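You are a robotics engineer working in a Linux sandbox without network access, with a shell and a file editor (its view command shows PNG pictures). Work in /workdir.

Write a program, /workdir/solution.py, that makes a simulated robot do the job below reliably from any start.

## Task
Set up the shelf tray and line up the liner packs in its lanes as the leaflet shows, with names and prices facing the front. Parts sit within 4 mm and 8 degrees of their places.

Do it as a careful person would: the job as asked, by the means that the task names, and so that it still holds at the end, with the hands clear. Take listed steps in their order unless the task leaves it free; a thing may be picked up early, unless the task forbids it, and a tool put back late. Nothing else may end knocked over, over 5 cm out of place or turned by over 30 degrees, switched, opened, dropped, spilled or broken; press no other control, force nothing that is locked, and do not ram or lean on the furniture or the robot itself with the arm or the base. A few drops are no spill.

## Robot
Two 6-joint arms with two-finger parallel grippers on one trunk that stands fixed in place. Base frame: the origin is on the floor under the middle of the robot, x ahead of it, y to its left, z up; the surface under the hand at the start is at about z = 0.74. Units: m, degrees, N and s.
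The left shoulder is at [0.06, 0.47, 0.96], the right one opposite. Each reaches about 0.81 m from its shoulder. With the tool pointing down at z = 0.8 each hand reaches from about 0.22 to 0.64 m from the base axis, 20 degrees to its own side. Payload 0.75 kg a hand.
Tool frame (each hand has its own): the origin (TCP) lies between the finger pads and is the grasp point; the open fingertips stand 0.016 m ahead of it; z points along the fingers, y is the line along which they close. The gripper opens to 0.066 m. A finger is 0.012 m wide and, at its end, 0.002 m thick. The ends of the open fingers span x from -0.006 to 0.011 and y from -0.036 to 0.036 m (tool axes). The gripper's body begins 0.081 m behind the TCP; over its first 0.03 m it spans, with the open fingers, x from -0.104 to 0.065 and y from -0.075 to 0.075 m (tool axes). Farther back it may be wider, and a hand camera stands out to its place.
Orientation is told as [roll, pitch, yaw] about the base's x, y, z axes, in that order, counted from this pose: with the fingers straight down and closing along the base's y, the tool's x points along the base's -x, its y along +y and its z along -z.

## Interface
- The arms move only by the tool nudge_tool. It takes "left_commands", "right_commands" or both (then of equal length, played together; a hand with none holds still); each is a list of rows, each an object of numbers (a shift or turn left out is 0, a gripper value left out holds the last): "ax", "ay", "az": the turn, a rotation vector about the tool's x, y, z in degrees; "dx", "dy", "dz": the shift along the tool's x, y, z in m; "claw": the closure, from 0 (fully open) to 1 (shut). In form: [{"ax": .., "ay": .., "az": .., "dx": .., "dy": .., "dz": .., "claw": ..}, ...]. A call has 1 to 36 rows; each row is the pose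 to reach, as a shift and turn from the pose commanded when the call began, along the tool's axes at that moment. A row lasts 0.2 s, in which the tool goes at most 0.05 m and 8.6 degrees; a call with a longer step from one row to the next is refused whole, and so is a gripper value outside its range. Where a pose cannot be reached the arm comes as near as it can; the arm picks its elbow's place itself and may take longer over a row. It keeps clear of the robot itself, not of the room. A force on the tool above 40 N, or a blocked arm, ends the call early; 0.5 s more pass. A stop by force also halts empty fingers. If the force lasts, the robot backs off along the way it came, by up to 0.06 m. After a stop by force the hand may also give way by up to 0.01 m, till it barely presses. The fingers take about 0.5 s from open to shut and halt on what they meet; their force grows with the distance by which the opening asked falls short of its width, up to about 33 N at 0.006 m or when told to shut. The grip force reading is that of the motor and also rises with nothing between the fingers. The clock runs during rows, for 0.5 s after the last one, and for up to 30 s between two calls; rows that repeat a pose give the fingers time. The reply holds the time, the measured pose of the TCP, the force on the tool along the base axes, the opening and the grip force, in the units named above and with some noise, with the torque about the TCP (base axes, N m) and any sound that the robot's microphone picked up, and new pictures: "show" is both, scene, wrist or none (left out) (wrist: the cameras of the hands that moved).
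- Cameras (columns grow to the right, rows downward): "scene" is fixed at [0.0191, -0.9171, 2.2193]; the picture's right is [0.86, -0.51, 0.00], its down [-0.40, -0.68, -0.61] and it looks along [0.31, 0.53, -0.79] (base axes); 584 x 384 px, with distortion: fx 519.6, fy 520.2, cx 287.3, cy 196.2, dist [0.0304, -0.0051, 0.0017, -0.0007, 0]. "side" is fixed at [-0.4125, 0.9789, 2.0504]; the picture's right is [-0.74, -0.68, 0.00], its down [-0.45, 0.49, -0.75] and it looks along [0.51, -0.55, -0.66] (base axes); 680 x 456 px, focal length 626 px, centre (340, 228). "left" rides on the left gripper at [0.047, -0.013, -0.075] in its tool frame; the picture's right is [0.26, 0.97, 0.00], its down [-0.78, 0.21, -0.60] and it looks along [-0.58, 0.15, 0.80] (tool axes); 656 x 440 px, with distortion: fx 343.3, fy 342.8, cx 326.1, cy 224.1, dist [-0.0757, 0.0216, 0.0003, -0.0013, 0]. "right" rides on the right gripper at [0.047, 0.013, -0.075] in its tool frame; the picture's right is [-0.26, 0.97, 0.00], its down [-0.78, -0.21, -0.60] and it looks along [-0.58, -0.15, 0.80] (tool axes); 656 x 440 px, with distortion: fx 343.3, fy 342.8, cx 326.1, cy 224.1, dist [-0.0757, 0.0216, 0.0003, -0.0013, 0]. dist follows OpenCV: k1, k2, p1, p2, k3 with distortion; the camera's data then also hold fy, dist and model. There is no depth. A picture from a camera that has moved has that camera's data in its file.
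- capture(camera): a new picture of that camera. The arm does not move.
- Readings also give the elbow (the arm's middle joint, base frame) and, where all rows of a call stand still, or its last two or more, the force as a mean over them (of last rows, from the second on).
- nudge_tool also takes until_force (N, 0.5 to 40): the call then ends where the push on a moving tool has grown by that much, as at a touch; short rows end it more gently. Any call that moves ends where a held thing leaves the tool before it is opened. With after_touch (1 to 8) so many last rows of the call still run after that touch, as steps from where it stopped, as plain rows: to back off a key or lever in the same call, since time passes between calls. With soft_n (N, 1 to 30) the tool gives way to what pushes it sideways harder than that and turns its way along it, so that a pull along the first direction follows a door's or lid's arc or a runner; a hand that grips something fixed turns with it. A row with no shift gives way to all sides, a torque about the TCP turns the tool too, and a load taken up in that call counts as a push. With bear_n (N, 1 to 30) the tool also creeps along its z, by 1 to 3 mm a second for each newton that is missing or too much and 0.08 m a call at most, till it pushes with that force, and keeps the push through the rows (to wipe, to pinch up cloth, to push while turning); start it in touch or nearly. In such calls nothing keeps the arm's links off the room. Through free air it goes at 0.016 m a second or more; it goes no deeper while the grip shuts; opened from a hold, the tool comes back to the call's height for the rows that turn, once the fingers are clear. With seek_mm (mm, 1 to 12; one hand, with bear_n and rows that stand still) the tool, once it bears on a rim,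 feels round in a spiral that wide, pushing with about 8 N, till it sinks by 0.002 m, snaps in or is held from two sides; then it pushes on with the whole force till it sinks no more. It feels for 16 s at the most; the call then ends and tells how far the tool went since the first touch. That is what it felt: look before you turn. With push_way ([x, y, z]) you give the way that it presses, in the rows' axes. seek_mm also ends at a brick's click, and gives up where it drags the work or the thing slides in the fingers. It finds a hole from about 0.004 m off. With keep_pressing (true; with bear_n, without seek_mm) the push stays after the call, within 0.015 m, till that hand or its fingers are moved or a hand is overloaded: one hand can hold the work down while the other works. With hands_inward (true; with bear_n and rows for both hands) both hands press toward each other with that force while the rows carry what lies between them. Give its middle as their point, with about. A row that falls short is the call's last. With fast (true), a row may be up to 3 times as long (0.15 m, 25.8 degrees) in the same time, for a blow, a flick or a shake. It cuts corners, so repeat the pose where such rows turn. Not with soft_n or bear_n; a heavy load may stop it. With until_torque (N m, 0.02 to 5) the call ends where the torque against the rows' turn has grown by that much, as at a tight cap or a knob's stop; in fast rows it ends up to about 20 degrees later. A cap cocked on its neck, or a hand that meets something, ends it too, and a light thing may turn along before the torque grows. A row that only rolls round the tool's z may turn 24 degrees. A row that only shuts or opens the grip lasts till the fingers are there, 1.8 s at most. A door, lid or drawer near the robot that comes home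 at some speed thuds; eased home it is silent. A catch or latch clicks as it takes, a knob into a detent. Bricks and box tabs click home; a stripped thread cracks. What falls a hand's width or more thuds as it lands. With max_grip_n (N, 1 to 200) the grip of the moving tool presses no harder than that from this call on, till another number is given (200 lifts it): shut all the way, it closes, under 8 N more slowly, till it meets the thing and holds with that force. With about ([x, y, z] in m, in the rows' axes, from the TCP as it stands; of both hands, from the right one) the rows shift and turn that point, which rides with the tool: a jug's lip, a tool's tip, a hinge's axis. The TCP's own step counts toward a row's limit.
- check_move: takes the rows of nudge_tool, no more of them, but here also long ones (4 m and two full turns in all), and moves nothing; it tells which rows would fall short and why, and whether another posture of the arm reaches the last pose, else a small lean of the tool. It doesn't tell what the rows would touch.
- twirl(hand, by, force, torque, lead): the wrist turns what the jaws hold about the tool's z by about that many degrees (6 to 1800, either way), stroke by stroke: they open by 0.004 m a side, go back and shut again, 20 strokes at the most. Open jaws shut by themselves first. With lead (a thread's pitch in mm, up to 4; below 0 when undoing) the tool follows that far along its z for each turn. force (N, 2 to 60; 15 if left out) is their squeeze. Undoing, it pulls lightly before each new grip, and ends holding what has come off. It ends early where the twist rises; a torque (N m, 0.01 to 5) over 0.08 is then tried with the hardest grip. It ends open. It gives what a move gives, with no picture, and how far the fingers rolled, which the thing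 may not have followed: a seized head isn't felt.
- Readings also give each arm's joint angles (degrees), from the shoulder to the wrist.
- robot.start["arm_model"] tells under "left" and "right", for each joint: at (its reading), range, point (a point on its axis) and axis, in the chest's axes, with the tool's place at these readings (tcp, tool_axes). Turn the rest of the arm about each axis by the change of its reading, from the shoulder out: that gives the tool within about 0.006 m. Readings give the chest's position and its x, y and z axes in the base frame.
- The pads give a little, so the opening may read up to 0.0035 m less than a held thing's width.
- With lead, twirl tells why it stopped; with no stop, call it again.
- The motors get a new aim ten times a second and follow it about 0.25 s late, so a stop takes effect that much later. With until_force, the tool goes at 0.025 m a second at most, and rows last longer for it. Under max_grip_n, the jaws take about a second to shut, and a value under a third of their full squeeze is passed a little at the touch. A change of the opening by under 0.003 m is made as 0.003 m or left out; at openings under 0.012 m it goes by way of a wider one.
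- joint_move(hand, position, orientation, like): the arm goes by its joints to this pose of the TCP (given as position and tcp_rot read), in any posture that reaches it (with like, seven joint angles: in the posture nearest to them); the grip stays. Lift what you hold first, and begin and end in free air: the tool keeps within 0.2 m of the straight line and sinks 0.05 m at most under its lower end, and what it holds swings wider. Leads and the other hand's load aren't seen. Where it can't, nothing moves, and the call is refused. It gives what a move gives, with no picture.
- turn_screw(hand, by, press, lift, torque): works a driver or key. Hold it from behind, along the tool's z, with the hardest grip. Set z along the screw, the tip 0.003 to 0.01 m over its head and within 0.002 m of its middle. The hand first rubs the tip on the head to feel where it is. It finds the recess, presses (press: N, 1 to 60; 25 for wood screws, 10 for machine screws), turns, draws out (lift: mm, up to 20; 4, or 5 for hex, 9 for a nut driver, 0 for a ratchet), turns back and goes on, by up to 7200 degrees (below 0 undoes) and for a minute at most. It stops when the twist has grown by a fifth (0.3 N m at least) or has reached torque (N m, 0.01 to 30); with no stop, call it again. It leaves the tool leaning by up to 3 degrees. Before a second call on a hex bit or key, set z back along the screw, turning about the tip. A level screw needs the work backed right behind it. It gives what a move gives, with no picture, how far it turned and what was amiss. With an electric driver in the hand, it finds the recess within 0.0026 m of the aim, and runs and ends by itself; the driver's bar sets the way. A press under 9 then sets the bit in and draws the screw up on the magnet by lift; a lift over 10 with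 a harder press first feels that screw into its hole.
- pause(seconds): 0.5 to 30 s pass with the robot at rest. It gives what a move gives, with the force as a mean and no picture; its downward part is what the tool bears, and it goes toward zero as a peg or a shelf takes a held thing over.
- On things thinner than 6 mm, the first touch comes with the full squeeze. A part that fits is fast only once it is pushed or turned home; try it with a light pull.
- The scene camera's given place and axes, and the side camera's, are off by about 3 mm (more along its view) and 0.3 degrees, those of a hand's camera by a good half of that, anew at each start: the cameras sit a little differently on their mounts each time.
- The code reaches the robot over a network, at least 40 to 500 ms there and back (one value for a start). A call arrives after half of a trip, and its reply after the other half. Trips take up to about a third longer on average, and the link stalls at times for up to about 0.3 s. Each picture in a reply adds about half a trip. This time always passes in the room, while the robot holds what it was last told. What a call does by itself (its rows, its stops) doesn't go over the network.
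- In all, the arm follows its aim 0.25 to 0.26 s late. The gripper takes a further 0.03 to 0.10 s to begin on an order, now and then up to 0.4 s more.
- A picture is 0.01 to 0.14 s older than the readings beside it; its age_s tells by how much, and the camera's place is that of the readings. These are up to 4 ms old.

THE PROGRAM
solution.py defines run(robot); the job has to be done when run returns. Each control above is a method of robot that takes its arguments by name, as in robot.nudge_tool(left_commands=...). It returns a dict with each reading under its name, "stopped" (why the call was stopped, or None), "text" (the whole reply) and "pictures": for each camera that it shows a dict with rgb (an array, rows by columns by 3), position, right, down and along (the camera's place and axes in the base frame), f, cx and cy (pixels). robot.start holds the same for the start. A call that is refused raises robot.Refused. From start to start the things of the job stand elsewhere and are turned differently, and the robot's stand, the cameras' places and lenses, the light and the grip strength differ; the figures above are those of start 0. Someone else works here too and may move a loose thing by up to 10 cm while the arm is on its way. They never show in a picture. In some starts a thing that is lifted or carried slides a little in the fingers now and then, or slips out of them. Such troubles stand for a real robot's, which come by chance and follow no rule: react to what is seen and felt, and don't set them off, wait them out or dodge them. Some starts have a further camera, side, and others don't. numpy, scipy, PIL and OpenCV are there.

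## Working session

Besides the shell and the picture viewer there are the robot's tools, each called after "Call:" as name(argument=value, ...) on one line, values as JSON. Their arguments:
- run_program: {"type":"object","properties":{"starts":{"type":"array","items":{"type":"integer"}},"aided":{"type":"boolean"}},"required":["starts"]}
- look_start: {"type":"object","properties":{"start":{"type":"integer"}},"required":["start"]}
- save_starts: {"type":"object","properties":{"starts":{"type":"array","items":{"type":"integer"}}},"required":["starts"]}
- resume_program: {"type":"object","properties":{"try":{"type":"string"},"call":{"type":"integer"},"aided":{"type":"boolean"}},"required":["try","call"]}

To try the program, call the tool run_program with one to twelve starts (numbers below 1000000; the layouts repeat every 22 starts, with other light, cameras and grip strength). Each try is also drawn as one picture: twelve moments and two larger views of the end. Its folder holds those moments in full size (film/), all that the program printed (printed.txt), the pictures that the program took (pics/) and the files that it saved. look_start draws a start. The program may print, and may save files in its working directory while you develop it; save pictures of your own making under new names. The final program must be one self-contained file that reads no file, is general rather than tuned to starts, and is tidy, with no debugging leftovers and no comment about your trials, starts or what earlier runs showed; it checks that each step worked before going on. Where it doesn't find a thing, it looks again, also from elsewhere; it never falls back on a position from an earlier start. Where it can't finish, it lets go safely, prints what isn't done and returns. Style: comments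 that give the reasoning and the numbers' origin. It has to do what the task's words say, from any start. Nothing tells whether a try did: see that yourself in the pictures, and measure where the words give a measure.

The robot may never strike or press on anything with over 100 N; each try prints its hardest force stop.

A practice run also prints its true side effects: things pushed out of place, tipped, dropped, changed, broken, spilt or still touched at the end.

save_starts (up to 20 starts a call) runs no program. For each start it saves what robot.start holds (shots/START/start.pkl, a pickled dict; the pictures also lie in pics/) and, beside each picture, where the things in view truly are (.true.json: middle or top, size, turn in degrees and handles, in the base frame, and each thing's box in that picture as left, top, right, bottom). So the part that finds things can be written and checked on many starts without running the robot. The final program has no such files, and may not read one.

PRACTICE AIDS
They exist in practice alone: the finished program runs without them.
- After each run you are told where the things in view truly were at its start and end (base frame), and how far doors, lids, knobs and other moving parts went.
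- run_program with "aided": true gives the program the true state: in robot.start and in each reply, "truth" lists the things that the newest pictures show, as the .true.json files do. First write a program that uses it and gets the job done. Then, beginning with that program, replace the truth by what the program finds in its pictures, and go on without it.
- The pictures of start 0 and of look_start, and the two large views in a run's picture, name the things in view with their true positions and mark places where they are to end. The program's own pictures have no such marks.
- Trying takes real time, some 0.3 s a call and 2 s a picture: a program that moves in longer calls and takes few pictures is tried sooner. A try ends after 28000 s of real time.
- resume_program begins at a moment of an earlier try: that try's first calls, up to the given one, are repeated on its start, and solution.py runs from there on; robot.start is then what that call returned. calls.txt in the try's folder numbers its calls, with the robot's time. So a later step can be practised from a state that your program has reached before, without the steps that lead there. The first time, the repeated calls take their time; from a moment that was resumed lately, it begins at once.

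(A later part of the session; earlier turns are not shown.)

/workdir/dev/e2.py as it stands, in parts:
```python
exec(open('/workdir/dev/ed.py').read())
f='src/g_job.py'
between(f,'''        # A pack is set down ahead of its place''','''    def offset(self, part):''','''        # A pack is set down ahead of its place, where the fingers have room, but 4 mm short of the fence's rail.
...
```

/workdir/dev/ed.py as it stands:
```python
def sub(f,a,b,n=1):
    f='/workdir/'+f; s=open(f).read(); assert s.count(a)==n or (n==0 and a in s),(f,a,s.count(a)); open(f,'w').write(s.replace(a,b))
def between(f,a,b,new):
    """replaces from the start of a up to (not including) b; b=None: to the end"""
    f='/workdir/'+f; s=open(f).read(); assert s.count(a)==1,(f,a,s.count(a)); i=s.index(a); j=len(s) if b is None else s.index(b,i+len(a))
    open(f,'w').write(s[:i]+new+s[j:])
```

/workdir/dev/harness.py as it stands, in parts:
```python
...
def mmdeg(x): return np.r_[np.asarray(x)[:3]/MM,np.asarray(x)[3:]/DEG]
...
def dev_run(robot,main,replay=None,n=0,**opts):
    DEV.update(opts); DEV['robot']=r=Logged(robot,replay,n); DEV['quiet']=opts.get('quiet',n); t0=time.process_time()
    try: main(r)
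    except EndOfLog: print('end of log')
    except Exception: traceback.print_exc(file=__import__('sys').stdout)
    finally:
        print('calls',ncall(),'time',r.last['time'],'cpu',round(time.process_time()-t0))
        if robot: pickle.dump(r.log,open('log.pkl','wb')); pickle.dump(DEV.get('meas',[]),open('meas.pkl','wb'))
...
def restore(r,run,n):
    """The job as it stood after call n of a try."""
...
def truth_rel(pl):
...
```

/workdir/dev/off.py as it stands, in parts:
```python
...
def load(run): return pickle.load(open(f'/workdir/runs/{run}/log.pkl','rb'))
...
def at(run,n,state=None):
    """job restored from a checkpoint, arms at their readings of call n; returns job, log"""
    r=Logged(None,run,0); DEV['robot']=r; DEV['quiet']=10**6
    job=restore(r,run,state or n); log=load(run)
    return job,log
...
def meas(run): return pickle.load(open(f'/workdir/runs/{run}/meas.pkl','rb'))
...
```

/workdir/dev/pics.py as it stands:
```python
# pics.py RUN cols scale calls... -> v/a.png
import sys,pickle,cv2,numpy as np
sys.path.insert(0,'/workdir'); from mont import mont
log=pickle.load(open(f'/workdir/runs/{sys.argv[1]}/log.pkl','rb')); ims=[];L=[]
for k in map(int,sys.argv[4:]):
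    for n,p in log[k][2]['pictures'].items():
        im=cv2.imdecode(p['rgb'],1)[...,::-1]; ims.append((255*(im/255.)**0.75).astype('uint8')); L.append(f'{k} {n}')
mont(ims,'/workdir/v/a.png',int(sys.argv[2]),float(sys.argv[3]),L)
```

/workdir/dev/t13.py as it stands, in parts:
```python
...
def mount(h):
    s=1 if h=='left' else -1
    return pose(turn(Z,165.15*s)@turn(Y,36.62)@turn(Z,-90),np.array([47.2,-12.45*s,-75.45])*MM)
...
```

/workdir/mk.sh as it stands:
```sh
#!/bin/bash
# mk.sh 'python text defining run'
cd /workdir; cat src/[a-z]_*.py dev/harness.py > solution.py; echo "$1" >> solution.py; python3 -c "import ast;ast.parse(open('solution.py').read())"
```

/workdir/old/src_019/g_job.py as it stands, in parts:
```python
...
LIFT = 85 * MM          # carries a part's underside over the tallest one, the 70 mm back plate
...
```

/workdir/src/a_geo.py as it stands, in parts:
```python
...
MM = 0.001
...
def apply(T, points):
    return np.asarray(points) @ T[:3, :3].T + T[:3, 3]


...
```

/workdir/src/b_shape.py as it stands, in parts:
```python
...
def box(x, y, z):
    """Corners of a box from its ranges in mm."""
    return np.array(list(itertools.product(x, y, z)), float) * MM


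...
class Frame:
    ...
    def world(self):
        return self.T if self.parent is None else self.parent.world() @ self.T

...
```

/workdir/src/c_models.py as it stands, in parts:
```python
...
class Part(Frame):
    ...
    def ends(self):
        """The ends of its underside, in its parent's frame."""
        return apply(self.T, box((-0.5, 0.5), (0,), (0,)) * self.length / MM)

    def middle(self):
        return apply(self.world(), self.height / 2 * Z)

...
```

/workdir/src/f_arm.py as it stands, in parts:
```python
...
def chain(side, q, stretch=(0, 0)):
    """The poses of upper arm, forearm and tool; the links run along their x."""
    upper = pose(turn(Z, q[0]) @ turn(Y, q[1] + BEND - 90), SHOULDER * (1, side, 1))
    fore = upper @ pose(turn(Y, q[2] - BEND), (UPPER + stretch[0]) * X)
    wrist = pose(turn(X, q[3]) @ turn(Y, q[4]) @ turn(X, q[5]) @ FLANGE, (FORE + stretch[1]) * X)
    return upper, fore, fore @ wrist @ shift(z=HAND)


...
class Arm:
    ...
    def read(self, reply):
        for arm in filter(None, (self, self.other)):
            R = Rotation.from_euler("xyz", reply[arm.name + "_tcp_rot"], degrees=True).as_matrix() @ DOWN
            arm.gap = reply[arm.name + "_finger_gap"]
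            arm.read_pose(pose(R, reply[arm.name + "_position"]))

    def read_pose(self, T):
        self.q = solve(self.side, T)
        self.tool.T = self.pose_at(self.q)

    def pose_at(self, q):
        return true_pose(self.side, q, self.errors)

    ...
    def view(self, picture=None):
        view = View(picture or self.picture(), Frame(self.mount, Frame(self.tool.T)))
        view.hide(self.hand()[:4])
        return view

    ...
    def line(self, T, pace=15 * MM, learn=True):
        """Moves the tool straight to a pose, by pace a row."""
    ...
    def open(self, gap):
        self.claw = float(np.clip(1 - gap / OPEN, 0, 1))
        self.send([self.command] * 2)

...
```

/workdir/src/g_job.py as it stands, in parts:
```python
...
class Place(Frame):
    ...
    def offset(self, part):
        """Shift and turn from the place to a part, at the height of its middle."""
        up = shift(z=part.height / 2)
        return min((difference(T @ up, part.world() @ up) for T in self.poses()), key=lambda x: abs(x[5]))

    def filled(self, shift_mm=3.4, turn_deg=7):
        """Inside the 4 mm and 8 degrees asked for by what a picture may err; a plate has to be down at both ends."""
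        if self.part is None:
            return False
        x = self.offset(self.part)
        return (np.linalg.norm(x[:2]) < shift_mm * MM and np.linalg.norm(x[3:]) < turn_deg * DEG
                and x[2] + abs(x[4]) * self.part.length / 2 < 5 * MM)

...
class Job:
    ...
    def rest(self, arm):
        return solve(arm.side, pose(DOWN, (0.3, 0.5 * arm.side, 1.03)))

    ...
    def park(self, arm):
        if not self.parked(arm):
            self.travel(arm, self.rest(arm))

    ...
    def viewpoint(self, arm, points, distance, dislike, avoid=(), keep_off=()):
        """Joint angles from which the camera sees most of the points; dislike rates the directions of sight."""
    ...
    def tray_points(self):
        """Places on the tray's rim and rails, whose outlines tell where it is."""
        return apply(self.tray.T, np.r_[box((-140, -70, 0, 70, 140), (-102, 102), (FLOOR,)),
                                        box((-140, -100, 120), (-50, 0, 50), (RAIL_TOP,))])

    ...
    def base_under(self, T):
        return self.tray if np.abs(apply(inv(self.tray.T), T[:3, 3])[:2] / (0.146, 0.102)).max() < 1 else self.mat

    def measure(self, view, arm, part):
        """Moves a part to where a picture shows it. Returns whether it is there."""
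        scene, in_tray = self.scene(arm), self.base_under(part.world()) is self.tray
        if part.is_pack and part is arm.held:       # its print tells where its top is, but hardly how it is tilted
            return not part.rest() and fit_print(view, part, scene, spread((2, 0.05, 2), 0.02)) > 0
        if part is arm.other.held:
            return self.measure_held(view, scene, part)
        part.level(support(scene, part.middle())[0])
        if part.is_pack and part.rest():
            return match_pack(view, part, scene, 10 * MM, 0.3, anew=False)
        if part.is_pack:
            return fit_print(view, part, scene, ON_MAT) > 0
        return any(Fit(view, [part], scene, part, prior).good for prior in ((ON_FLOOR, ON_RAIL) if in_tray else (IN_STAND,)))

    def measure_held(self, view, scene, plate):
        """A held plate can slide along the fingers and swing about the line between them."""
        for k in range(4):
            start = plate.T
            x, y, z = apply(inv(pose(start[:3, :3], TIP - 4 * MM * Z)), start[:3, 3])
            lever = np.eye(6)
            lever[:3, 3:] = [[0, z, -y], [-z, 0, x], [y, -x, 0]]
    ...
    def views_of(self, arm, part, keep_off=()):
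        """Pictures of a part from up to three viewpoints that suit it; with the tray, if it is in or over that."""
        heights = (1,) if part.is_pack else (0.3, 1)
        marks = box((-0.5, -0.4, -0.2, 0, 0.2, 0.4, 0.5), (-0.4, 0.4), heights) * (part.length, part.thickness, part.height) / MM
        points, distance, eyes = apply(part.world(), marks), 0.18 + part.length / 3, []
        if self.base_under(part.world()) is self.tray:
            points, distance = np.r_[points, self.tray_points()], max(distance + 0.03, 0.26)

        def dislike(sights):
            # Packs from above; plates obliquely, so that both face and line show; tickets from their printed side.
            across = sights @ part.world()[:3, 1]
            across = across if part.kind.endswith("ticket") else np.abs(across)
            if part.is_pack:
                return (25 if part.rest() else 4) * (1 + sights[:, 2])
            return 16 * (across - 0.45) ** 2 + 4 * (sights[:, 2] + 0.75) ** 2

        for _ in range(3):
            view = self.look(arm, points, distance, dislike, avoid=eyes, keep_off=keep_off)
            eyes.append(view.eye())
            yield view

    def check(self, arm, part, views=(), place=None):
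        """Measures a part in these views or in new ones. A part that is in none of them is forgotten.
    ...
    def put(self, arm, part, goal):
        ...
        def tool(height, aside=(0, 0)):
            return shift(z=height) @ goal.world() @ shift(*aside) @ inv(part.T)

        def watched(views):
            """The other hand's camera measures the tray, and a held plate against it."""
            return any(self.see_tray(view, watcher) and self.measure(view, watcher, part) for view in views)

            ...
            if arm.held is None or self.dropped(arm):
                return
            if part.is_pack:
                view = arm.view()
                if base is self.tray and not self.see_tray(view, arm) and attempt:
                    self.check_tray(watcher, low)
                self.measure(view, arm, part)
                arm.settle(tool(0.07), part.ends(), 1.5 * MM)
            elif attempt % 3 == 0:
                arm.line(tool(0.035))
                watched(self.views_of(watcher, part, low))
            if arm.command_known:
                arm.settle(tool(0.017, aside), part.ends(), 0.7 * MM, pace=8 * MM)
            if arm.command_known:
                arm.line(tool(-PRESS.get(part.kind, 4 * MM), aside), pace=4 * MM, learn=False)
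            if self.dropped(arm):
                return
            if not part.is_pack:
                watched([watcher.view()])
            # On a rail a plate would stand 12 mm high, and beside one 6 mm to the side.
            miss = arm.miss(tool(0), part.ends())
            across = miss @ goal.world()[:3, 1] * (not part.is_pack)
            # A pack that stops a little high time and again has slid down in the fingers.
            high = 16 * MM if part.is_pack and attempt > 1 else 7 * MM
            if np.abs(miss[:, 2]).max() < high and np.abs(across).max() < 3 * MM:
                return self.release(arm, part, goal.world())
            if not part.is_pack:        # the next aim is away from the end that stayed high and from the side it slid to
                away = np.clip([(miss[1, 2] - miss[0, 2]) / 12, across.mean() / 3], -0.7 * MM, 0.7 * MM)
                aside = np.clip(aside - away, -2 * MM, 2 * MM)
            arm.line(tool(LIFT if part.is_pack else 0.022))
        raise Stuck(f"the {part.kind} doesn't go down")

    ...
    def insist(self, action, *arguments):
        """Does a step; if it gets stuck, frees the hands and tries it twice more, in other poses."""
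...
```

```bash
cd /workdir && cat src/d_fit.py
```

```text
# ---------------------------------------------------------------- fitting shapes to pictures

def camera_pose(picture):
    axes = np.array([picture["right"], picture["down"], picture["along"]], float).T
    return pose(Rotation.from_matrix(axes).as_matrix(), picture["position"])


class View:
    """A picture with its lens and the frame of its camera."""

    def __init__(self, picture, frame=None):
        self.frame = frame or Frame(camera_pose(picture))
        self.f = np.array([picture["f"], picture.get("fy", picture["f"])], float)
        self.centre = np.array([picture["cx"], picture["cy"]], float)
        self.dist = np.array(picture.get("dist", np.zeros(5)), float)
        self.rgb = cv2.GaussianBlur(np.asarray(picture["rgb"], np.float32), (0, 0), 0.7)
        self.free = np.ones(self.rgb.shape[:2], bool)

    def eye(self):
        return self.frame.world()[:3, 3]

    def pixels(self, local):
        depth = np.maximum(local[..., 2], 1e-3)
        x, y = local[..., 0] / depth, local[..., 1] / depth
        k1, k2, p1, p2, k3 = self.dist
        r2 = np.minimum(x * x + y * y, 2)       # the lens polynomial only holds inside the picture
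        radial = 1 + r2 * (k1 + r2 * (k2 + r2 * k3))
        u = x * radial + 2 * p1 * x * y + p2 * (r2 + 2 * x * x)
        v = y * radial + 2 * p2 * x * y + p1 * (r2 + 2 * y * y)
        return np.stack([u, v], -1) * self.f + self.centre

    def project(self, points):
        return self.pixels(apply(inv(self.frame.world()), points))

    def rays(self, uv):
        K = np.array([[self.f[0], 0, self.centre[0]], [0, self.f[1], self.centre[1]], [0, 0, 1]])
        xy = cv2.undistortPoints(np.asarray(uv, float).reshape(-1, 1, 2), K, self.dist).reshape(-1, 2)
        return np.c_[xy, np.ones(len(xy))] @ self.frame.world()[:3, :3].T

    def shows(self, uv, margin=3):
        h, w = self.free.shape
        u, v = uv[..., 0], uv[..., 1]
        inside = (u > margin) & (u < w - 1 - margin) & (v > margin) & (v < h - 1 - margin)
        return inside & self.free[np.clip(v, 0, h - 1).astype(int), np.clip(u, 0, w - 1).astype(int)]

    def sees(self, points, things):
        """Which of the points are in the picture and not behind one of the things."""
        return self.shows(self.project(points)) & (cast(things, self.eye(), points - self.eye())[0] > 0.99)

    def colours(self, things, pitch):
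        """The colour that the things give to every pitch-th pixel, or -1."""
        h, w = self.free.shape
        grid = np.stack(np.meshgrid(np.arange(pitch // 2, w, pitch), np.arange(pitch // 2, h, pitch)), -1)
        return cast(things, self.eye(), self.rays(grid))[1].reshape(grid.shape[:2])

    def hide(self, things, margin=6):
        """Leaves the pixels of these things out of all measurements."""
        hit = (self.colours(things, 4) >= 0).astype(np.uint8)
        hit = cv2.resize(hit, self.free.shape[::-1], interpolation=cv2.INTER_NEAREST)
        self.free &= cv2.dilate(hit, np.ones((2 * margin + 1,) * 2)) == 0


def sample(image, uv):
    uv = uv.astype(np.float32)
    return cv2.remap(image, uv[..., 0], uv[..., 1], cv2.INTER_LINEAR, borderMode=cv2.BORDER_REPLICATE)


def evolve(score, first, later, rounds):
    """A random search for the best of six standard normal numbers; score(candidates, round) rates many at once."""
    random = np.random.default_rng(0)
    candidates = random.normal(size=(first, 6))
    candidates[0] = 0
    for k in range(rounds):
        best = candidates[np.argsort(0.5 * (candidates ** 2).sum(1) - score(candidates, k))[:30]]
        # New candidates lie round the best ones, scattered as these differ among themselves.
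        a, b, c = (best[random.integers(n, size=later)] for n in (15, 30, 30))
        candidates = np.r_[best, a + 0.5 * (b - c) + random.normal(size=a.shape) * 0.1 * 0.78 ** k]
    return best[0]


class Outline:
    """Points on the visible outlines of some things, with the change of colour expected across them."""

    def __init__(self, view, things, scene):
        self.view, self.things = view, things
        found = [self.silhouette(i) for i in range(len(things))]
        self.thing, self.local, along, outward, own = (np.concatenate(column) for column in zip(*found))
        if not len(own):
            return
        points = self.points()
        uv = view.project(points)
        tangent = view.project(points + 1e-4 * along) - uv
        normal = unit(tangent[:, ::-1] * (1, -1) + 1e-12)
        normal *= np.sign(((view.project(points + 1e-4 * outward) - uv) * normal).sum(1))[:, None]
        depth = apply(inv(view.frame.world()), points)[:, 2]
        # One ray just inside the outline tells that it is visible, two outside what lies behind it.
        rays = view.rays(np.concatenate([uv + k * normal for k in (-0.3, 1.0, 2.5)]))
        distance, colour = (a.reshape(3, -1) for a in cast(scene, view.eye(), rays))
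        keep = ((colour[0] == own) & (np.abs(distance[0] - depth) < 0.01 + 0.03 * depth) & (colour[1] >= 0)
                & (colour[1] == colour[2]) & (distance[1] > depth - 0.006) & CONTRAST[own, colour[1]].any(1))
        self.thing, self.local, self.normal = self.thing[keep], self.local[keep], normal[keep]
        self.contrast = CONTRAST[own, colour[1]][keep]

    def silhouette(self, i, spacing=4):
        shape, T = self.things[i].shape, self.things[i].world()
        to_camera = inv(self.view.frame.world()) @ T
        sight = inv(to_camera)[:3, 3] - shape.a
        edges = np.nonzero(((sight * shape.n1).sum(1) > 0) != ((sight * shape.n2).sum(1) > 0))[0]
        run = shape.b - shape.a
        counts = (np.linalg.norm(run[edges], axis=1) / (0.7 * MM)).astype(int) + 1
        e, n = np.repeat(edges, counts), np.repeat(counts, counts)
        along = (np.arange(len(e)) - np.repeat(np.cumsum(counts) - counts, counts) + 0.5) / n
        local = shape.a[e] + along[:, None] * run[e]
        seen = apply(to_camera, local)
        uv = self.view.pixels(seen)
        length = np.linalg.norm(self.view.pixels(apply(to_camera, local + run[e] / n[:, None])) - uv, axis=1)
        length = np.minimum(length, spacing) * (self.view.shows(uv) & (seen[:, 2] > 0.02))
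        pick = np.nonzero(np.diff(np.cumsum(length) // spacing, prepend=0))[0]
        e = e[pick]
        return (np.full(len(e), i), local[pick], unit(run[e]) @ T[:3, :3].T,
                (shape.n1[e] + shape.n2[e]) @ T[:3, :3].T, shape.colour[shape.solid[e]])

    def points(self):
        T = np.array([thing.world() for thing in self.things])[self.thing]
        return np.einsum("nij,nj->ni", T[:, :3, :3], self.local) + T[:, :3, 3]

    def linearise(self, frame):
        """The points' pixels, and their change (n, 2, 6) with a small step of a frame."""
        points, T = self.points(), frame.world()
        uv = self.view.project(points)
        by_shift = np.stack([(self.view.project(points + 1e-6 * e) - uv) / 1e-6 for e in np.eye(3)], -1)
        by_turn = np.cross((points - T[:3, 3])[:, None], by_shift)
        sign = -1 if self.view.frame.within(frame) and not self.things[0].within(frame) else 1
        return uv, sign * np.concatenate([by_shift @ T[:3, :3], by_turn @ T[:3, :3]], -1)

    def measure(self, reach):
        """Finds the edge that goes with each point, up to reach pixels off, and how clear it is (0 to 1)."""
        uv = self.view.project(self.points())
        offsets = np.arange(-reach - 1, reach + 1.01, 0.5)
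        line = uv[:, None] + offsets[:, None] * self.normal[:, None]
        rgb, way = sample(self.view.rgb, line), unit(self.contrast)[:, None]
        # The ratio of colours picks the edge in any light; their difference places it without bias.
        ratio = (np.log((rgb[:, 4:] + 10) / (rgb[:, :-4] + 10)) * way).sum(2) * self.view.shows(line[:, 2:-2], 1)
        slope = ((rgb[:, 4:] - rgb[:, :-4]) / (rgb[:, -1:] + 10) * way).sum(2)
        offsets, rows = offsets[2:-2], np.arange(len(uv))
        j = (ratio * np.exp(-0.5 * (offsets / reach) ** 2)).argmax(1)
        for _ in range(2):
            j = np.clip(j, 1, len(offsets) - 2)
            j = j - 1 + np.argmax([slope[rows, j + k] for k in (-1, 0, 1)], 0)
        peak = (j > 0) & (j < len(offsets) - 1)
        j = np.clip(j, 1, len(offsets) - 2)
        a, b, c = (slope[rows, j + k] for k in (-1, 0, 1))
        offset = offsets[j] + 0.5 * np.clip(0.5 * (a - c) / np.minimum(a - 2 * b + c, -1e-8), -1, 1)
        self.edge = uv + offset[:, None] * self.normal
        strength = ratio[rows, j] / np.linalg.norm(self.contrast, axis=1)
        self.clarity = np.clip(4 * strength, 0, 1) * peak * (ratio[rows, j] > 0.05)

    def misfit(self):
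        return ((self.view.project(self.points()) - self.edge) * self.normal).sum(1)


class Fit:
    """Moves a frame, within its prior covariance, so that the things' outlines lie on the picture's edges.

    The frame is that of the things or of the camera. It is put back unless the fit is good: share is the part
    of the outline that lies on an edge, count the number of such points.
    """

    def __init__(self, view, things, scene, frame, prior, least=0.6):
        self.view, self.frame, self.start = view, frame, frame.T
        self.root, self.covariance = np.linalg.cholesky(prior), prior
        self.share = self.count = 0
        slack = 1.75 if COLOUR_NAMES.index("black") in things[0].shape.colour else 1     # glossy black edges wander
        for reach in (None, 5, 3.5, 2.5, 2):
            if reach in (None, 5, 2.5):
                self.outline = Outline(view, things, scene)
            if len(self.outline.thing) < 10:
                break
            self.refine(reach * slack) if reach else self.search()
        else:
            on_edge = (np.abs(self.outline.misfit()) < 1.2 * slack) & (self.outline.clarity > 0.3)
            self.share, self.count = on_edge.mean(), on_edge.sum()
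        self.moved = difference(self.start, frame.T)
        self.good = self.share >= least and self.count >= (12 if things[0].shape.half.max() < 0.03 else 20)     # tickets are small
        if not self.good:
            frame.T = self.start

    def search(self):
        """Scores random poses from the whole prior, on ever sharper pictures."""
        uv, J = self.outline.linearise(self.frame)
        k = np.unique(np.linspace(0, len(uv) - 1, 250).astype(int))
        uv, J, contrast, normal = uv[k], J[k] @ self.root, self.outline.contrast[k], self.outline.normal[k]
        way = contrast / (contrast ** 2).sum(1)[:, None]
        weights = np.c_[way * normal[:, :1], way * normal[:, 1:]].astype(np.float32)
        scatter = np.sqrt(6 * np.mean(J ** 2))
        logs, (h, w) = np.log(self.view.rgb + 10), self.view.free.shape

        def score(candidates, k):
            blur = max(min(scatter / 4, 6) * 0.78 ** k, 1.3)
            image = cv2.GaussianBlur(logs, (0, 0), blur)
            gradient = np.dstack([cv2.Sobel(image, -1, 1, 0), cv2.Sobel(image, -1, 0, 1)]) * self.view.free[..., None]
            gradient[[0, -1]] = gradient[:, [0, -1]] = 0
            u = np.clip(uv[:, 0] + candidates @ J[:, 0].T + 0.5, 0, w - 1).astype(int)
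            v = np.clip(uv[:, 1] + candidates @ J[:, 1].T + 0.5, 0, h - 1).astype(int)
            # Sobel's gain is 8; a blurred edge of the expected contrast has the slope 0.4 / blur.
            match = np.einsum("pnc,nc->pn", gradient[v, u], weights) * (blur / 3.2)
            return np.clip(match, -0.15, 0.6).sum(1)

        if scatter > 1.5:
            self.frame.T = self.start @ step(self.root @ evolve(score, 3000 if scatter > 10 else 800, 600, 8))

    def refine(self, reach):
        outline = self.outline
        outline.measure(reach)
        for _ in range(4):
            uv, J = outline.linearise(self.frame)
            J, r = np.einsum("ni,nik->nk", outline.normal, J) @ self.root, ((uv - outline.edge) * outline.normal).sum(1)
            # Neighbouring points err alike, so each counts as if it were half the reach off.
            w = outline.clarity / (1 + (r / (0.3 * reach)) ** 2) ** 2 / (0.5 * reach) ** 2
            left = np.linalg.inv(np.eye(6) + J.T @ (J * w[:, None]))
            slope = np.linalg.solve(self.root, difference(self.start, self.frame.T)) + J.T @ (w * r)
            self.frame.T = self.frame.T @ step(-self.root @ left @ slope)
        self.covariance = self.root @ left @ self.root.T


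def fit_print(view, pack, scene, prior, least_seen=0.6):
    """Moves a pack so that the print on its top matches the picture. Returns the correlation, or 0 if poor."""
    root, start, others = np.linalg.cholesky(prior), pack.world(), [t for t in scene if t is not pack]
    to_camera = inv(view.frame.world()) @ start
    pixels_per_mm = view.f[0] * MM / np.linalg.norm(apply(to_camera, pack.height * Z))

    def matcher(blur, pitch, at, channel, waves_only=False):
        points, rgb = (a.reshape(-1, 3) for a in pack_print(pack.kind, blur, pitch))
        seen = view.sees(apply(start @ step(root @ at), points), others)
        if seen.mean() < least_seen * (0.5 if waves_only else 1):
            return None
        points, expected = points[seen], channel(rgb[seen])
        image = channel(cv2.GaussianBlur(view.rgb, (0, 0), 0.8 * blur * pixels_per_mm))
        # Light falls unevenly on the dome: plain slopes are taken out of both picture and print.
        across = points[:, 1:2] == np.unique(points[:, 1]) if waves_only else np.c_[np.ones(len(points)), points[:, 1]]
        slopes = np.linalg.qr(np.c_[across, points[:, 0]])[0]
        # Behind the waves nothing is printed lighter than the film, so what is lighter there is a highlight.
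        lettered = points[:, 1] > -9 * MM
        film = lettered & (expected >= np.median(expected[lettered]))
        expected = unit(expected - slopes @ (slopes.T @ expected))

        def compare(candidates):
            x = candidates @ root.T
            moved = points @ Rotation.from_rotvec(x[:, 3:]).as_matrix().transpose(0, 2, 1) + x[:, None, :3]
            values = sample(image, view.pixels(apply(to_camera, moved))).astype(float)
            values[:, lettered] = np.minimum(values[:, lettered], np.median(values[:, film], 1, keepdims=True))
            return unit(values - values @ slopes @ slopes.T + 1e-9), expected
        return compare

    # Hue tells the print from other edges; green, which is sharper, then places it.
    by_hue = matcher(2.0, 3.0, np.zeros(6), lambda rgb: -tint(pack.kind, rgb))
    if not by_hue:
        return 0
    found = evolve(lambda candidates, _: 200 * np.dot(*by_hue(candidates)), 800, 200, 8)
    by_green = matcher(1.2, 1.5, found, lambda rgb: rgb[..., 1])
    if not by_green:
        return 0

    def residuals(candidates):
        values, expected = by_green(candidates)
        return np.c_[30 * (values - expected * (values @ expected)[:, None]), 0.25 * candidates]

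    def slopes(z):
        return (residuals(z + 0.03 * np.eye(6)) - residuals(z - 0.03 * np.eye(6))).T / 0.06

    # The loss discounts highlights on the film.
    found = least_squares(lambda z: residuals(z[None])[0], found, slopes, loss="soft_l1", f_scale=0.3, max_nfev=15).x
    # A straight coloured edge can match the stripes of the print, but not what varies along them.
    by_waves = matcher(1.2, 1.5, found, lambda rgb: -tint(pack.kind, rgb), waves_only=True)
    if not by_waves:
        return 0
    hue, green, waves = (np.dot(*compare(found[None]))[0] for compare in (by_hue, by_green, by_waves))
    if hue + green < 1.24 or waves < 0.35:
        return 0
    pack.put(start @ step(root @ found), pack.parent)
    return (hue + green + waves) / 3
```

```bash
cd /workdir && python3 dev/pics.py 041_start57 2 1.0 238 244 252 256 && sed -n 1,171p src/c_models.py | sed -n 1,95p
```

```text
# ---------------------------------------------------------------- the kit (mm, measured in close-up pictures)

MAT_TOP = 0.748                 # m; the mat is 8 mm thick and lies on the table
FLOOR, RAIL_TOP = 5.5, 17.6     # above the tray's underside
BACK_X, FENCE_X, TICKET_X = 137.9, -122.0, -136.8       # the cross slots, from the tray's middle
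LANE = 88.4                     # from divider to divider
PACK_X = (97.0, 37.8, -21.4, -80.6)                     # four packs spread evenly over a lane, as drawn
KINDS = {                       # length, thickness, height, colour
    "back plate": (192, 3, 70, "black"), "divider": (245, 3, 42, "teal"), "fence": (192, 3, 38, "yellow"),
    "plain ticket": (56, 3, 36, "plain"), "rose ticket": (56, 3, 36, "rose"),
    "plain pack": (73, 51, 59, "film"), "rose pack": (73, 51, 59, "film"),
}


def part_shape(kind, standing):
    """A part's solids; on the mat, the blocks of its stand and their shade hide a plate's lowest 10 mm."""
    length, thickness, height, colour = KINDS[kind]
    x, y = np.array([-0.5, 0.5]) * length, np.array([-0.5, 0.5]) * thickness
    solids = [(box(x, y, (0, height)), colour)]
    if colour in ("teal", "yellow"):        # the lower edge is bevelled
        solids = [(np.r_[box(x, y / 5, (0,)), box(x, y, (5, height))], colour)]
    if colour == "black":       # its glossy top edge shows light or dark, so the outline is put halfway across it
        solids = [(np.r_[box(x, y, (0, height - 5)), box(x, (0,), (height,))], colour)]
    if colour == "plain":       # only its top edge and its printed face are lighter than the mat
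        solids = [(box(x, y, (0, height)), "shade"), (box(x * 1.001, y * 1.01, (height, height + 0.1)), "white"),
                  (box(x * 1.001, (y[0] - 0.1, y[0]), (0, height - 0.1)), colour)]
    if standing and colour != "film":
        solids.append((box(x * 1.005, y * 1.2, (0, 10)), "film"))
    return Shape(solids)


SHAPES = {(kind, standing): part_shape(kind, standing) for kind in KINDS for standing in (False, True)}


# The ways in which a pack can rest: upright, on its back, on its front, upside down and on either end.
RESTS = [turn(X, 0), turn(X, -90), turn(X, 90), turn(X, 180), turn(Y, 90), turn(Y, -90)]


class Part(Frame):
    """A plate, ticket or pack. Origin: the middle of its underside; x runs along it; any print faces -y."""

    def __init__(self, kind, T, standing=True):
        super().__init__(T, None, SHAPES[kind, standing])
        self.kind, self.is_pack = kind, kind.endswith("pack")
        self.length, self.thickness, self.height = self.size = np.array(KINDS[kind][:3]) * MM

    def ends(self):
        """The ends of its underside, in its parent's frame."""
        return apply(self.T, box((-0.5, 0.5), (0,), (0,)) * self.length / MM)

    def middle(self):
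        return apply(self.world(), self.height / 2 * Z)

    def rest(self):
        """Which of the RESTS it is nearest to."""
        return int(np.argmax([R[2] @ self.world()[2, :3] for R in RESTS]))

    def resting(self, T, rest):
        """Its pose when it rests in one of these ways with its middle over the level pose T."""
        return T @ pose(RESTS[rest], np.abs(RESTS[rest][2]) @ self.size / 2 * Z) @ shift(z=-self.height / 2)

    def yaw(self):
        return yaw_of(self.world()[:3, :3] @ RESTS[self.rest()].T)

    def level(self, z):
        """Sets it squarely on ground at that height, so that the errors of one fit after another don't add up."""
        self.put(self.resting(flat(*self.middle()[:2], z, self.yaw()), self.rest()), self.parent)

    def span(self, G):
        """Its size between the fingers of a tool at G; if these lean, one tip and the other's pad meet it."""
        square = np.abs(G[:3, 1])
        return self.size[square.argmax()] + self.is_pack * 12 * MM * np.sqrt(max(1 - square.max() ** 2, 0))


def tray_shape():
    def rail(x, y, bevel, bevel_height):
        inner = [(a + bevel, b - bevel) for a, b in (sorted(x), sorted(y))]
        return np.r_[box(x, y, (FLOOR, RAIL_TOP - bevel_height)), box(*inner, (RAIL_TOP,))], "rail"

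    def slot_floor(x, y):
        return box(x, y, (FLOOR, FLOOR + 0.5)), "rail"

    solids = [(box((-145.7, 145.3), (-102, 102), (FLOOR - 0.1, FLOOR)), "white"),
              (box((-145.68, 145.28), (-101.98, 101.98), (0, FLOOR - 0.2)), "shade")]
    for x, y, half in ((BACK_X, 0, 97.5), (FENCE_X, 0, 97.5), (TICKET_X, LANE / 2, 29.3), (TICKET_X, -LANE / 2, 29.3)):
        solids.append(slot_floor((x - 4, x + (10 if y else 4)), (y - half, y + half)))
        for s in (-1, 1):
            solids.append(rail((x + 2 * s, x + 5.85 * s), (y - half, y + half), 1.6, 2.5))
            solids.append(rail((x - 5.9, x + 5.9), (y + half * s, y + (half + 3.85) * s), 1.6, 2.5))
    for y, x in itertools.product((-LANE, 0, LANE), ((-116, -84.7), (100.5, 132))):
        solids.append(slot_floor(x, (y - 2, y + 2)))
        solids += [rail(x, (y + 1.8 * s, y + 4.75 * s), 1.3, 3.2) for s in (-1, 1)]
    return Shape(solids)
```

View /workdir/v/a.png

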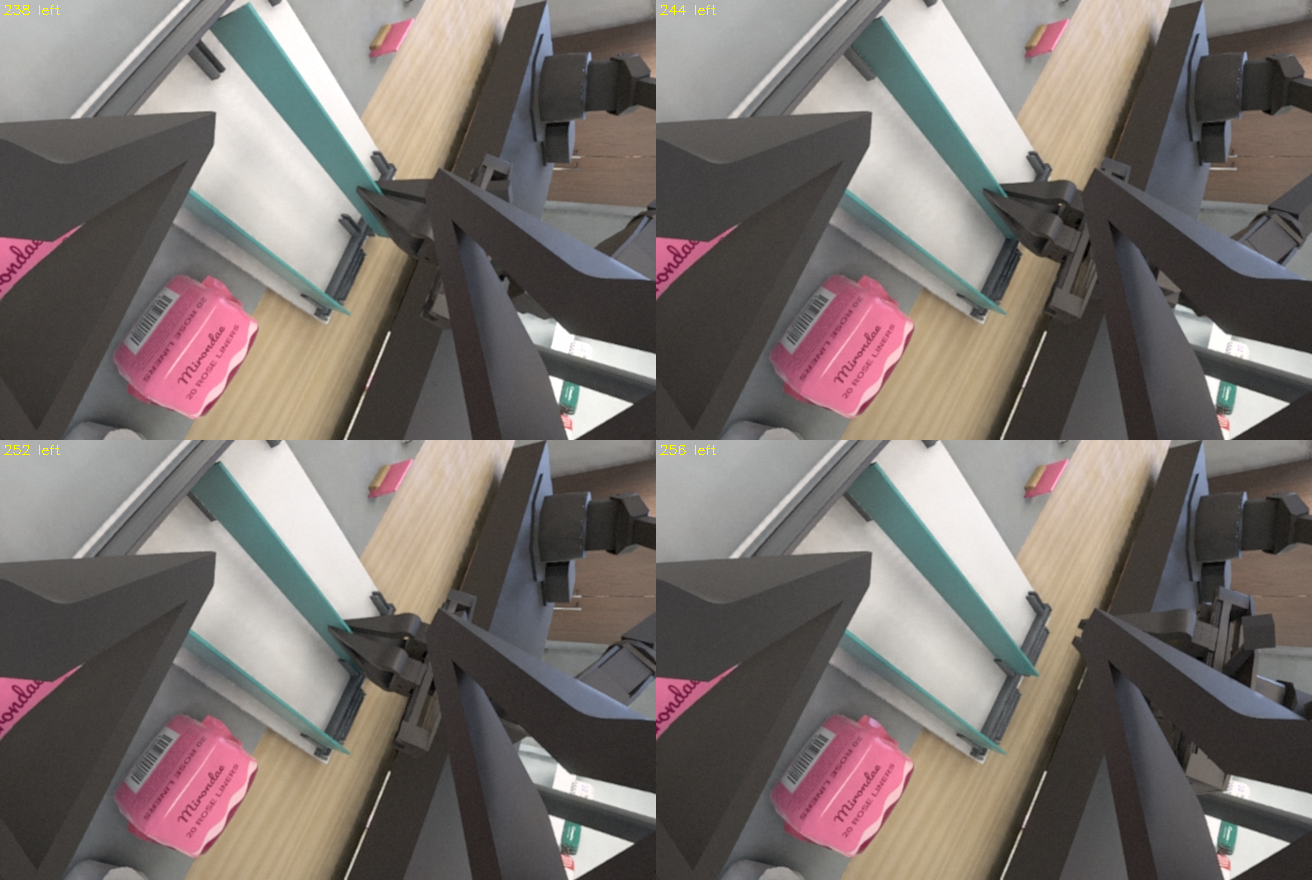

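```bash
cd /workdir && cat > dev/t96.py <<'EOF'
exec(open('/workdir/dev/off.py').read())
import os
for run in ('041_start57','041_start62','040_start48'):
  S=sorted(int(f[:-4]) for f in os.listdir(f'/workdir/runs/{run}/states'))
  done=set(); log=load(run); M=meas(run)
  for n in S:
    job,_=at(run,n)
    for i,pl in enumerate(job.places):
        if pl.part and not pl.kind.endswith('pack') and i not in done:
            done.add(i); part=pl.part
            m=[m for m in M if m['call']<=n and m['part'] is not None][-1]
            a=job.arms[m['arm']]; eye=apply(a.pose_at(m['before']['arms'][m['arm']]['q']),a.mount[:3,3])
            N=pl.world()[:3,1]
            def slant(eye):
                s=part.middle()-eye; return np.degrees(np.arctan2(s@N,-s[2]))
            for a in job.arms: a.read_pose(chain(a.side,job.rest(a))[2])
            marks = box((-0.5, -0.4, -0.2, 0, 0.2, 0.4, 0.5), (-0.4, 0.4), (0.3,1)) * (part.length, part.thickness, part.height) / MM
            points=np.r_[apply(part.world(), marks),job.tray_points()]; distance=max(0.21 + part.length / 3,.26)
            out=[]
            for a in job.arms:
                row=[]
                for want in (-55,-30,0,30,55):
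                    q=job.viewpoint(a,points,distance,lambda s:((np.degrees(np.arctan2(s@N,-s[:,2]))-want)/15)**2+4*(s[:,2]+.75)**2)
                    row.append(round(slant(apply(a.pose_at(q),a.mount[:3,3]))))
                out.append(row)
            print(run,pl.kind,'first by',m['arm'],round(slant(eye)),out)
EOF
python3 dev/t96.py
```

```text
041_start57 back plate first by 1 35 [[-12, -12, 9, 37, 56], [-11, -11, 10, 37, 55]]
041_start57 divider first by 1 46 [[-43, -28, 7, 42, 42], [8, 8, 8, 39, 51]]
041_start57 divider first by 0 -33 [[-48, -34, -1, 35, 35], [-14, -14, -1, 33, 48]]
041_start57 divider first by 0 -46 [[-51, -40, -8, 4, 15], [-31, -21, -8, 27, 42]]
041_start57 fence first by 0 19 [[-47, -28, -4, 19, 39], [-36, -28, -4, 18, 39]]
041_start57 plain ticket first by 1 22 [[-40, -37, -19, 16, 38], [-38, -38, -14, 16, 38]]
041_start57 rose ticket first by 0 19 [[-38, -37, -8, 16, 38], [-40, -40, -6, 16, 38]]
041_start62 back plate first by 0 35 [[-12, -12, 10, 37, 55], [-12, -12, 9, 37, 55]]
041_start62 divider first by 1 36 [[-43, -28, 9, 30, 42], [-5, -5, 9, 37, 51]]
041_start62 divider first by 0 -32 [[-48, -34, 0, 13, 24], [-21, -21, 0, 34, 48]]
041_start62 divider first by 0 -46 [[-51, -37, -9, 11, 11], [-42, -30, -9, 28, 43]]
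041_start62 fence first by 0 -34 [[-37, -28, -4, 18, 39], [-36, -36, -4, 19, 39]]
041_start62 plain ticket first by 0 19 [[-38, -37, -8, 16, 38], [-40, -40, -14, 16, 38]]
041_start62 rose ticket first by 0 17 [[-40, -40, -8, 15, 40], [-40, -37, -19, 17, 38]]
040_start48 back plate first by 1 36 [[-12, -12, 9, 41, 56], [-11, -11, 18, 37, 55]]
040_start48 divider first by 1 46 [[-43, -28, 7, 42, 42], [8, 8, 8, 39, 51]]
040_start48 divider first by 0 -33 [[-48, -34, -8, 35, 35], [-14, -14, -1, 34, 48]]
040_start48 divider first by 0 -35 [[-51, -39, -9, 4, 16], [-31, -30, -8, 28, 43]]
040_start48 fence first by 0 -35 [[-37, -28, -5, 17, 39], [-36, -36, -16, 19, 40]]
040_start48 plain ticket first by 1 21 [[-38, -37, -8, 15, 38], [-37, -37, -14, 17, 38]]
040_start48 rose ticket first by 0 17 [[-40, -40, -8, 16, 40], [-39, -39, -5, 17, 38]]
```

```bash
cd /workdir && python3 - <<'EOF'
exec(open('/workdir/dev/ed.py').read())
sub('src/g_job.py','''        if self.base_under(part.world()) is self.tray:
            points, distance = np.r_[points, self.tray_points()], max(distance + 0.03, 0.26)

        def dislike(sights):
            # Packs from above; plates obliquely, so that both face and line show; tickets from their printed side.
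            across = sights @ part.world()[:3, 1]
            across = across if part.kind.endswith("ticket") else np.abs(across)
            if part.is_pack:
                return (25 if part.rest() else 4) * (1 + sights[:, 2])
            return 16 * (across - 0.45) ** 2 + 4 * (sights[:, 2] + 0.75) ** 2
''','''        in_tray = self.base_under(part.world()) is self.tray
        if in_tray:
            points, distance = np.r_[points, self.tray_points()], max(distance + 0.03, 0.26)

        def dislike(sights):
            # Packs from above. Plates obliquely, so that both face and line show: tickets from their printed side,
            # and dividers in the tray from the arm's own, so that the two cameras see opposite faces.
            if part.is_pack:
                return (25 if part.rest() else 4) * (1 + sights[:, 2])
            across = sights @ part.world()[:3, 1]
            if part.kind == "divider" and in_tray:
                across = -arm.side * sights[:, 1]
            elif not part.kind.endswith("ticket"):
                across = np.abs(across)
            return 16 * (across - 0.45) ** 2 + 4 * (sights[:, 2] + 0.75) ** 2
''')
sub('src/g_job.py','''            elif attempt % 3 == 0:
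                arm.line(tool(0.035))
                watched(self.views_of(watcher, part, low))
''','''            else:
                arm.line(tool(0.035))
                watched(self.views_of(watcher, part, low))
            unpressed = part.T
''')
sub('src/g_job.py','''            arm.line(tool(LIFT if part.is_pack else 0.022))
''','''            arm.line(tool(LIFT if part.is_pack else 0.03))
            part.T = unpressed      # pressing also bends the wrist, which looks like a turn in the fingers
''')
sub('src/g_job.py','''        if part.is_pack:
            self.check(arm, part)
        else:
            self.check(arm.other, part, [arm.other.view()], next((p for p in self.places if p.part is part), None))
''','''        if part.is_pack:
            self.check(arm, part)
            return
        place = next((p for p in self.places if p.part is part), None)
        self.check(arm.other, part, [arm.other.view()], place)
        # A divider has rails only at its ends. One end up on a rail and toward the camera can look as if it were in.
        if part.kind == "divider" and place and place.filled():
            self.park(arm.other)
            self.check(arm, part, place=place)
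''')
EOF
cat > /tmp/m.py <<'EOF'
def mm(r):
    job=restore(r,"041_start57",256); pl=job.places[2]
    job.park(job.arms[0]); job.check(job.arms[1],pl.part,place=pl)
    print('second',pl.filled(),pl.part and mmdeg(pl.offset(pl.part)),truth_rel(pl))
    for pl in job.places[:4]: job.insist(job.fill,pl)
    for pl in job.places[:4]: print(pl.kind,mmdeg(pl.offset(pl.part)),truth_rel(pl))
def run(robot): dev_run(robot,mm,replay="041_start57",n=0,bad=1,more=1,fits=1)
EOF
./mk.sh "$(cat /tmp/m.py)"
```

```text
(no output)
```

Call:
resume_program(try="041_start57", call=256, aided=true)

```text
start 57: the program ran to its end; ended at 903 s after 68 calls; force stops 1, the hardest at 40 N; side effects: none; picture: runs/042_start57/film.png
truly, at the start (base frame, m): lane divider middle [0.588, -0.11, 0.769], turned -90.0 degrees; lane divider middle [0.588, -0.16, 0.769], turned -90.0 degrees; lane divider middle [0.588, -0.21, 0.769], turned -90.0 degrees; tall back plate middle [0.588, -0.264, 0.783], turned 0.0 degrees; low front fence middle [0.588, -0.32, 0.767], turned 0.0 degrees; plain liner pack middle [0.658, 0.425, 0.778], turned -86.0 degrees; plain liner pack middle [0.643, 0.215, 0.778], turned 58.0 degrees; plain liner pack middle [0.553, 0.32, 0.778], turned -90.0 degrees; plain liner pack middle [0.448, 0.32, 0.778], turned -93.0 degrees; price ticket middle [0.418, -0.26, 0.766], turned -90.0 degrees; rose liner pack middle [0.658, 0.32, 0.778], turned -96.0 degrees; rose liner pack middle [0.549, 0.443, 0.778], turned 172.0 degrees; rose liner pack middle [0.553, 0.215, 0.778], turned -91.0 degrees; rose liner pack middle [0.448, 0.215, 0.778], turned -96.0 degrees; price ticket middle [0.418, -0.15, 0.766], turned -90.0 degrees; shelf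 tray middle [0.55, 0.05, 0.757], turned -90.0 degrees
truly, at the end (base frame, m): lane divider middle [0.438, 0.137, 0.775], turned -90.0 degrees; lane divider middle [0.438, 0.05, 0.775], turned -90.0 degrees; lane divider middle [0.439, -0.04, 0.775], turned -90.0 degrees; tall back plate middle [0.568, 0.05, 0.789], turned 90.0 degrees; low front fence middle [0.588, -0.32, 0.767], turned 0.0 degrees; plain liner pack middle [0.658, 0.425, 0.778], turned -86.0 degrees; plain liner pack middle [0.643, 0.215, 0.778], turned 58.0 degrees; plain liner pack middle [0.553, 0.32, 0.778], turned -90.0 degrees; plain liner pack middle [0.448, 0.32, 0.778], turned -93.0 degrees; price ticket middle [0.418, -0.26, 0.766], turned -90.0 degrees; rose liner pack middle [0.658, 0.32, 0.778], turned -96.0 degrees; rose liner pack middle [0.549, 0.443, 0.778], turned 172.0 degrees; rose liner pack middle [0.553, 0.215, 0.778], turned -91.0 degrees; rose liner pack middle [0.448, 0.215, 0.778], turned -96.0 degrees; price ticket middle [0.418, -0.15, 0.766], turned -90.0 degrees; shelf tray middle [0.431, 0.049, 0.757], turned -90.0 degrees
0.  -0.  -0.1] sd [0.1 0.2 0.2 0.1 0.1 0.1]
[296]     fit divider ok 0.99 n=136 moved [-0.6 -1.4  0.1 -3.8 -0.  -0.1] sd [0.3 0.2 0.4 0.3 0.2 0.1]
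[296]    measure l True divider[441,53,754,0]  true-est [-3.  -4.4  0.5] yaw -90.0 tilt 4
[296]   released divider[441,53,754,0] true-est [-3.  -4.4  0.5] yaw -90.0 tilt 4
[296] DONE divider [-1.1  1.4  0.2 -4.  -0.1 -0. ] TRUE [-1.   1.   0.5] yaw -90.0 tilt 4 t 828.0
[296] grasp R divider[593,-205,748,1] tip [ 0.  0. 22.] tilt 24 lean -0 cam 0.4
[299]     fit divider ok 1.00 n=88 moved [-0.3  0.7 -0.  -0.3  0.  -0.4] sd [0.2 0.9 0.2 1.3 0.1 0.1]
[299]    measure r True divider[593,-204,748,0]  true-est [-4.6 -5.6  0. ] yaw -90.0 tilt 0
[304]   picked True gap 2.0
[306]  put at [  7.9 -88.4   5.5] tip [ 0.  -0.  20.2] tilt 24 lean 0 cam 0.4
[310]     fit tray ok 0.97 n=228 moved [-1.1  1.5 -0.  -0.1 -0.  -0.1] sd [0.1 0.1 0.1 0.1 0.1 0.1]
[310]     fit divider ok 0.97 n=142 moved [-1.2  0.2 -0.5  0.3 -0.2 -0.1] sd [0.4 0.4 0.3 0.4 0.3 0.4]
[310]    measure l True divider[441,-35,787,0] held true-est [-2.2 -4.7  0.8] yaw -90.0 tilt 0
[316]     fit tray ok 0.97 n=173 moved [ 0.3 -0.   0.  -0.  -0.  -0. ] sd [0.1 0.1 0.2 0.1 0.1 0.1]
[316]     fit divider ok 0.95 n=96 moved [ 0.  -0.2  0.  -0.4  0.3 -0. ] sd [0.5 0.7 0.7 0.5 0.4 0.4]
[316]    measure l True divider[441,-34,753,1] held true-est [-2.8 -5.1  0.5] yaw -90.0 tilt 0
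[320]     fit tray ok 0.95 n=169 moved [-0. -0. -0. -0. -0.  0.] sd [0.1 0.1 0.2 0.1 0.1 0.1]
[320]     fit divider ok 0.99 n=128 moved [-0.6 -0.4 -0.1  4.1  0.   0.1] sd [0.4 0.5 0.4 0.5 0.2 0.3]
[320]    measure l True divider[441,-34,753,0]  true-est [-2.3 -4.2  0.6] yaw -90.0 tilt 4
[324]     fit tray ok 0.86 n=158 moved [ 0.5 -0.2 -0.2  0.1 -0.  -0. ] sd [0.2 0.2 0.3 0.1 0.1 0.1]
[324]     fit divider ok 1.00 n=154 moved [-0.1  2.   0.1  4.   0.  -0. ] sd [0.4 0.2 0.4 0.2 0.2 0.1]
[324]    measure r True divider[442,-34,754,0]  true-est [-2.7 -4.5  0.5] yaw -90.0 tilt 4
[324]   released divider[442,-34,754,0] true-est [-2.7 -4.5  0.5] yaw -90.0 tilt 4
[324] DONE divider [-0.6 -1.4  0.6  3.9 -0.   0.1] TRUE [ 0.  -0.6  0.5] yaw -90.0 tilt 4 t 902.6
back plate [ 0.4 -0.3  0.4  0.7  0.2  0.1] TRUE [-1.  -0.9  0.5] yaw 90.0 tilt 0
divider [-0.5  0.3 -0.7 -1.1 -0.1  0.1] TRUE [-1.  -0.4  0.5] yaw -90.0 tilt 0
divider [-1.1  1.4  0.2 -4.  -0.1 -0. ] TRUE [-1.   1.   0.5] yaw -90.0 tilt 4
divider [-0.6 -1.4  0.6  3.9 -0.   0.1] TRUE [ 0.  -0.6  0.5] yaw -90.0 tilt 4
calls 324 time 902.6 cpu 5
```

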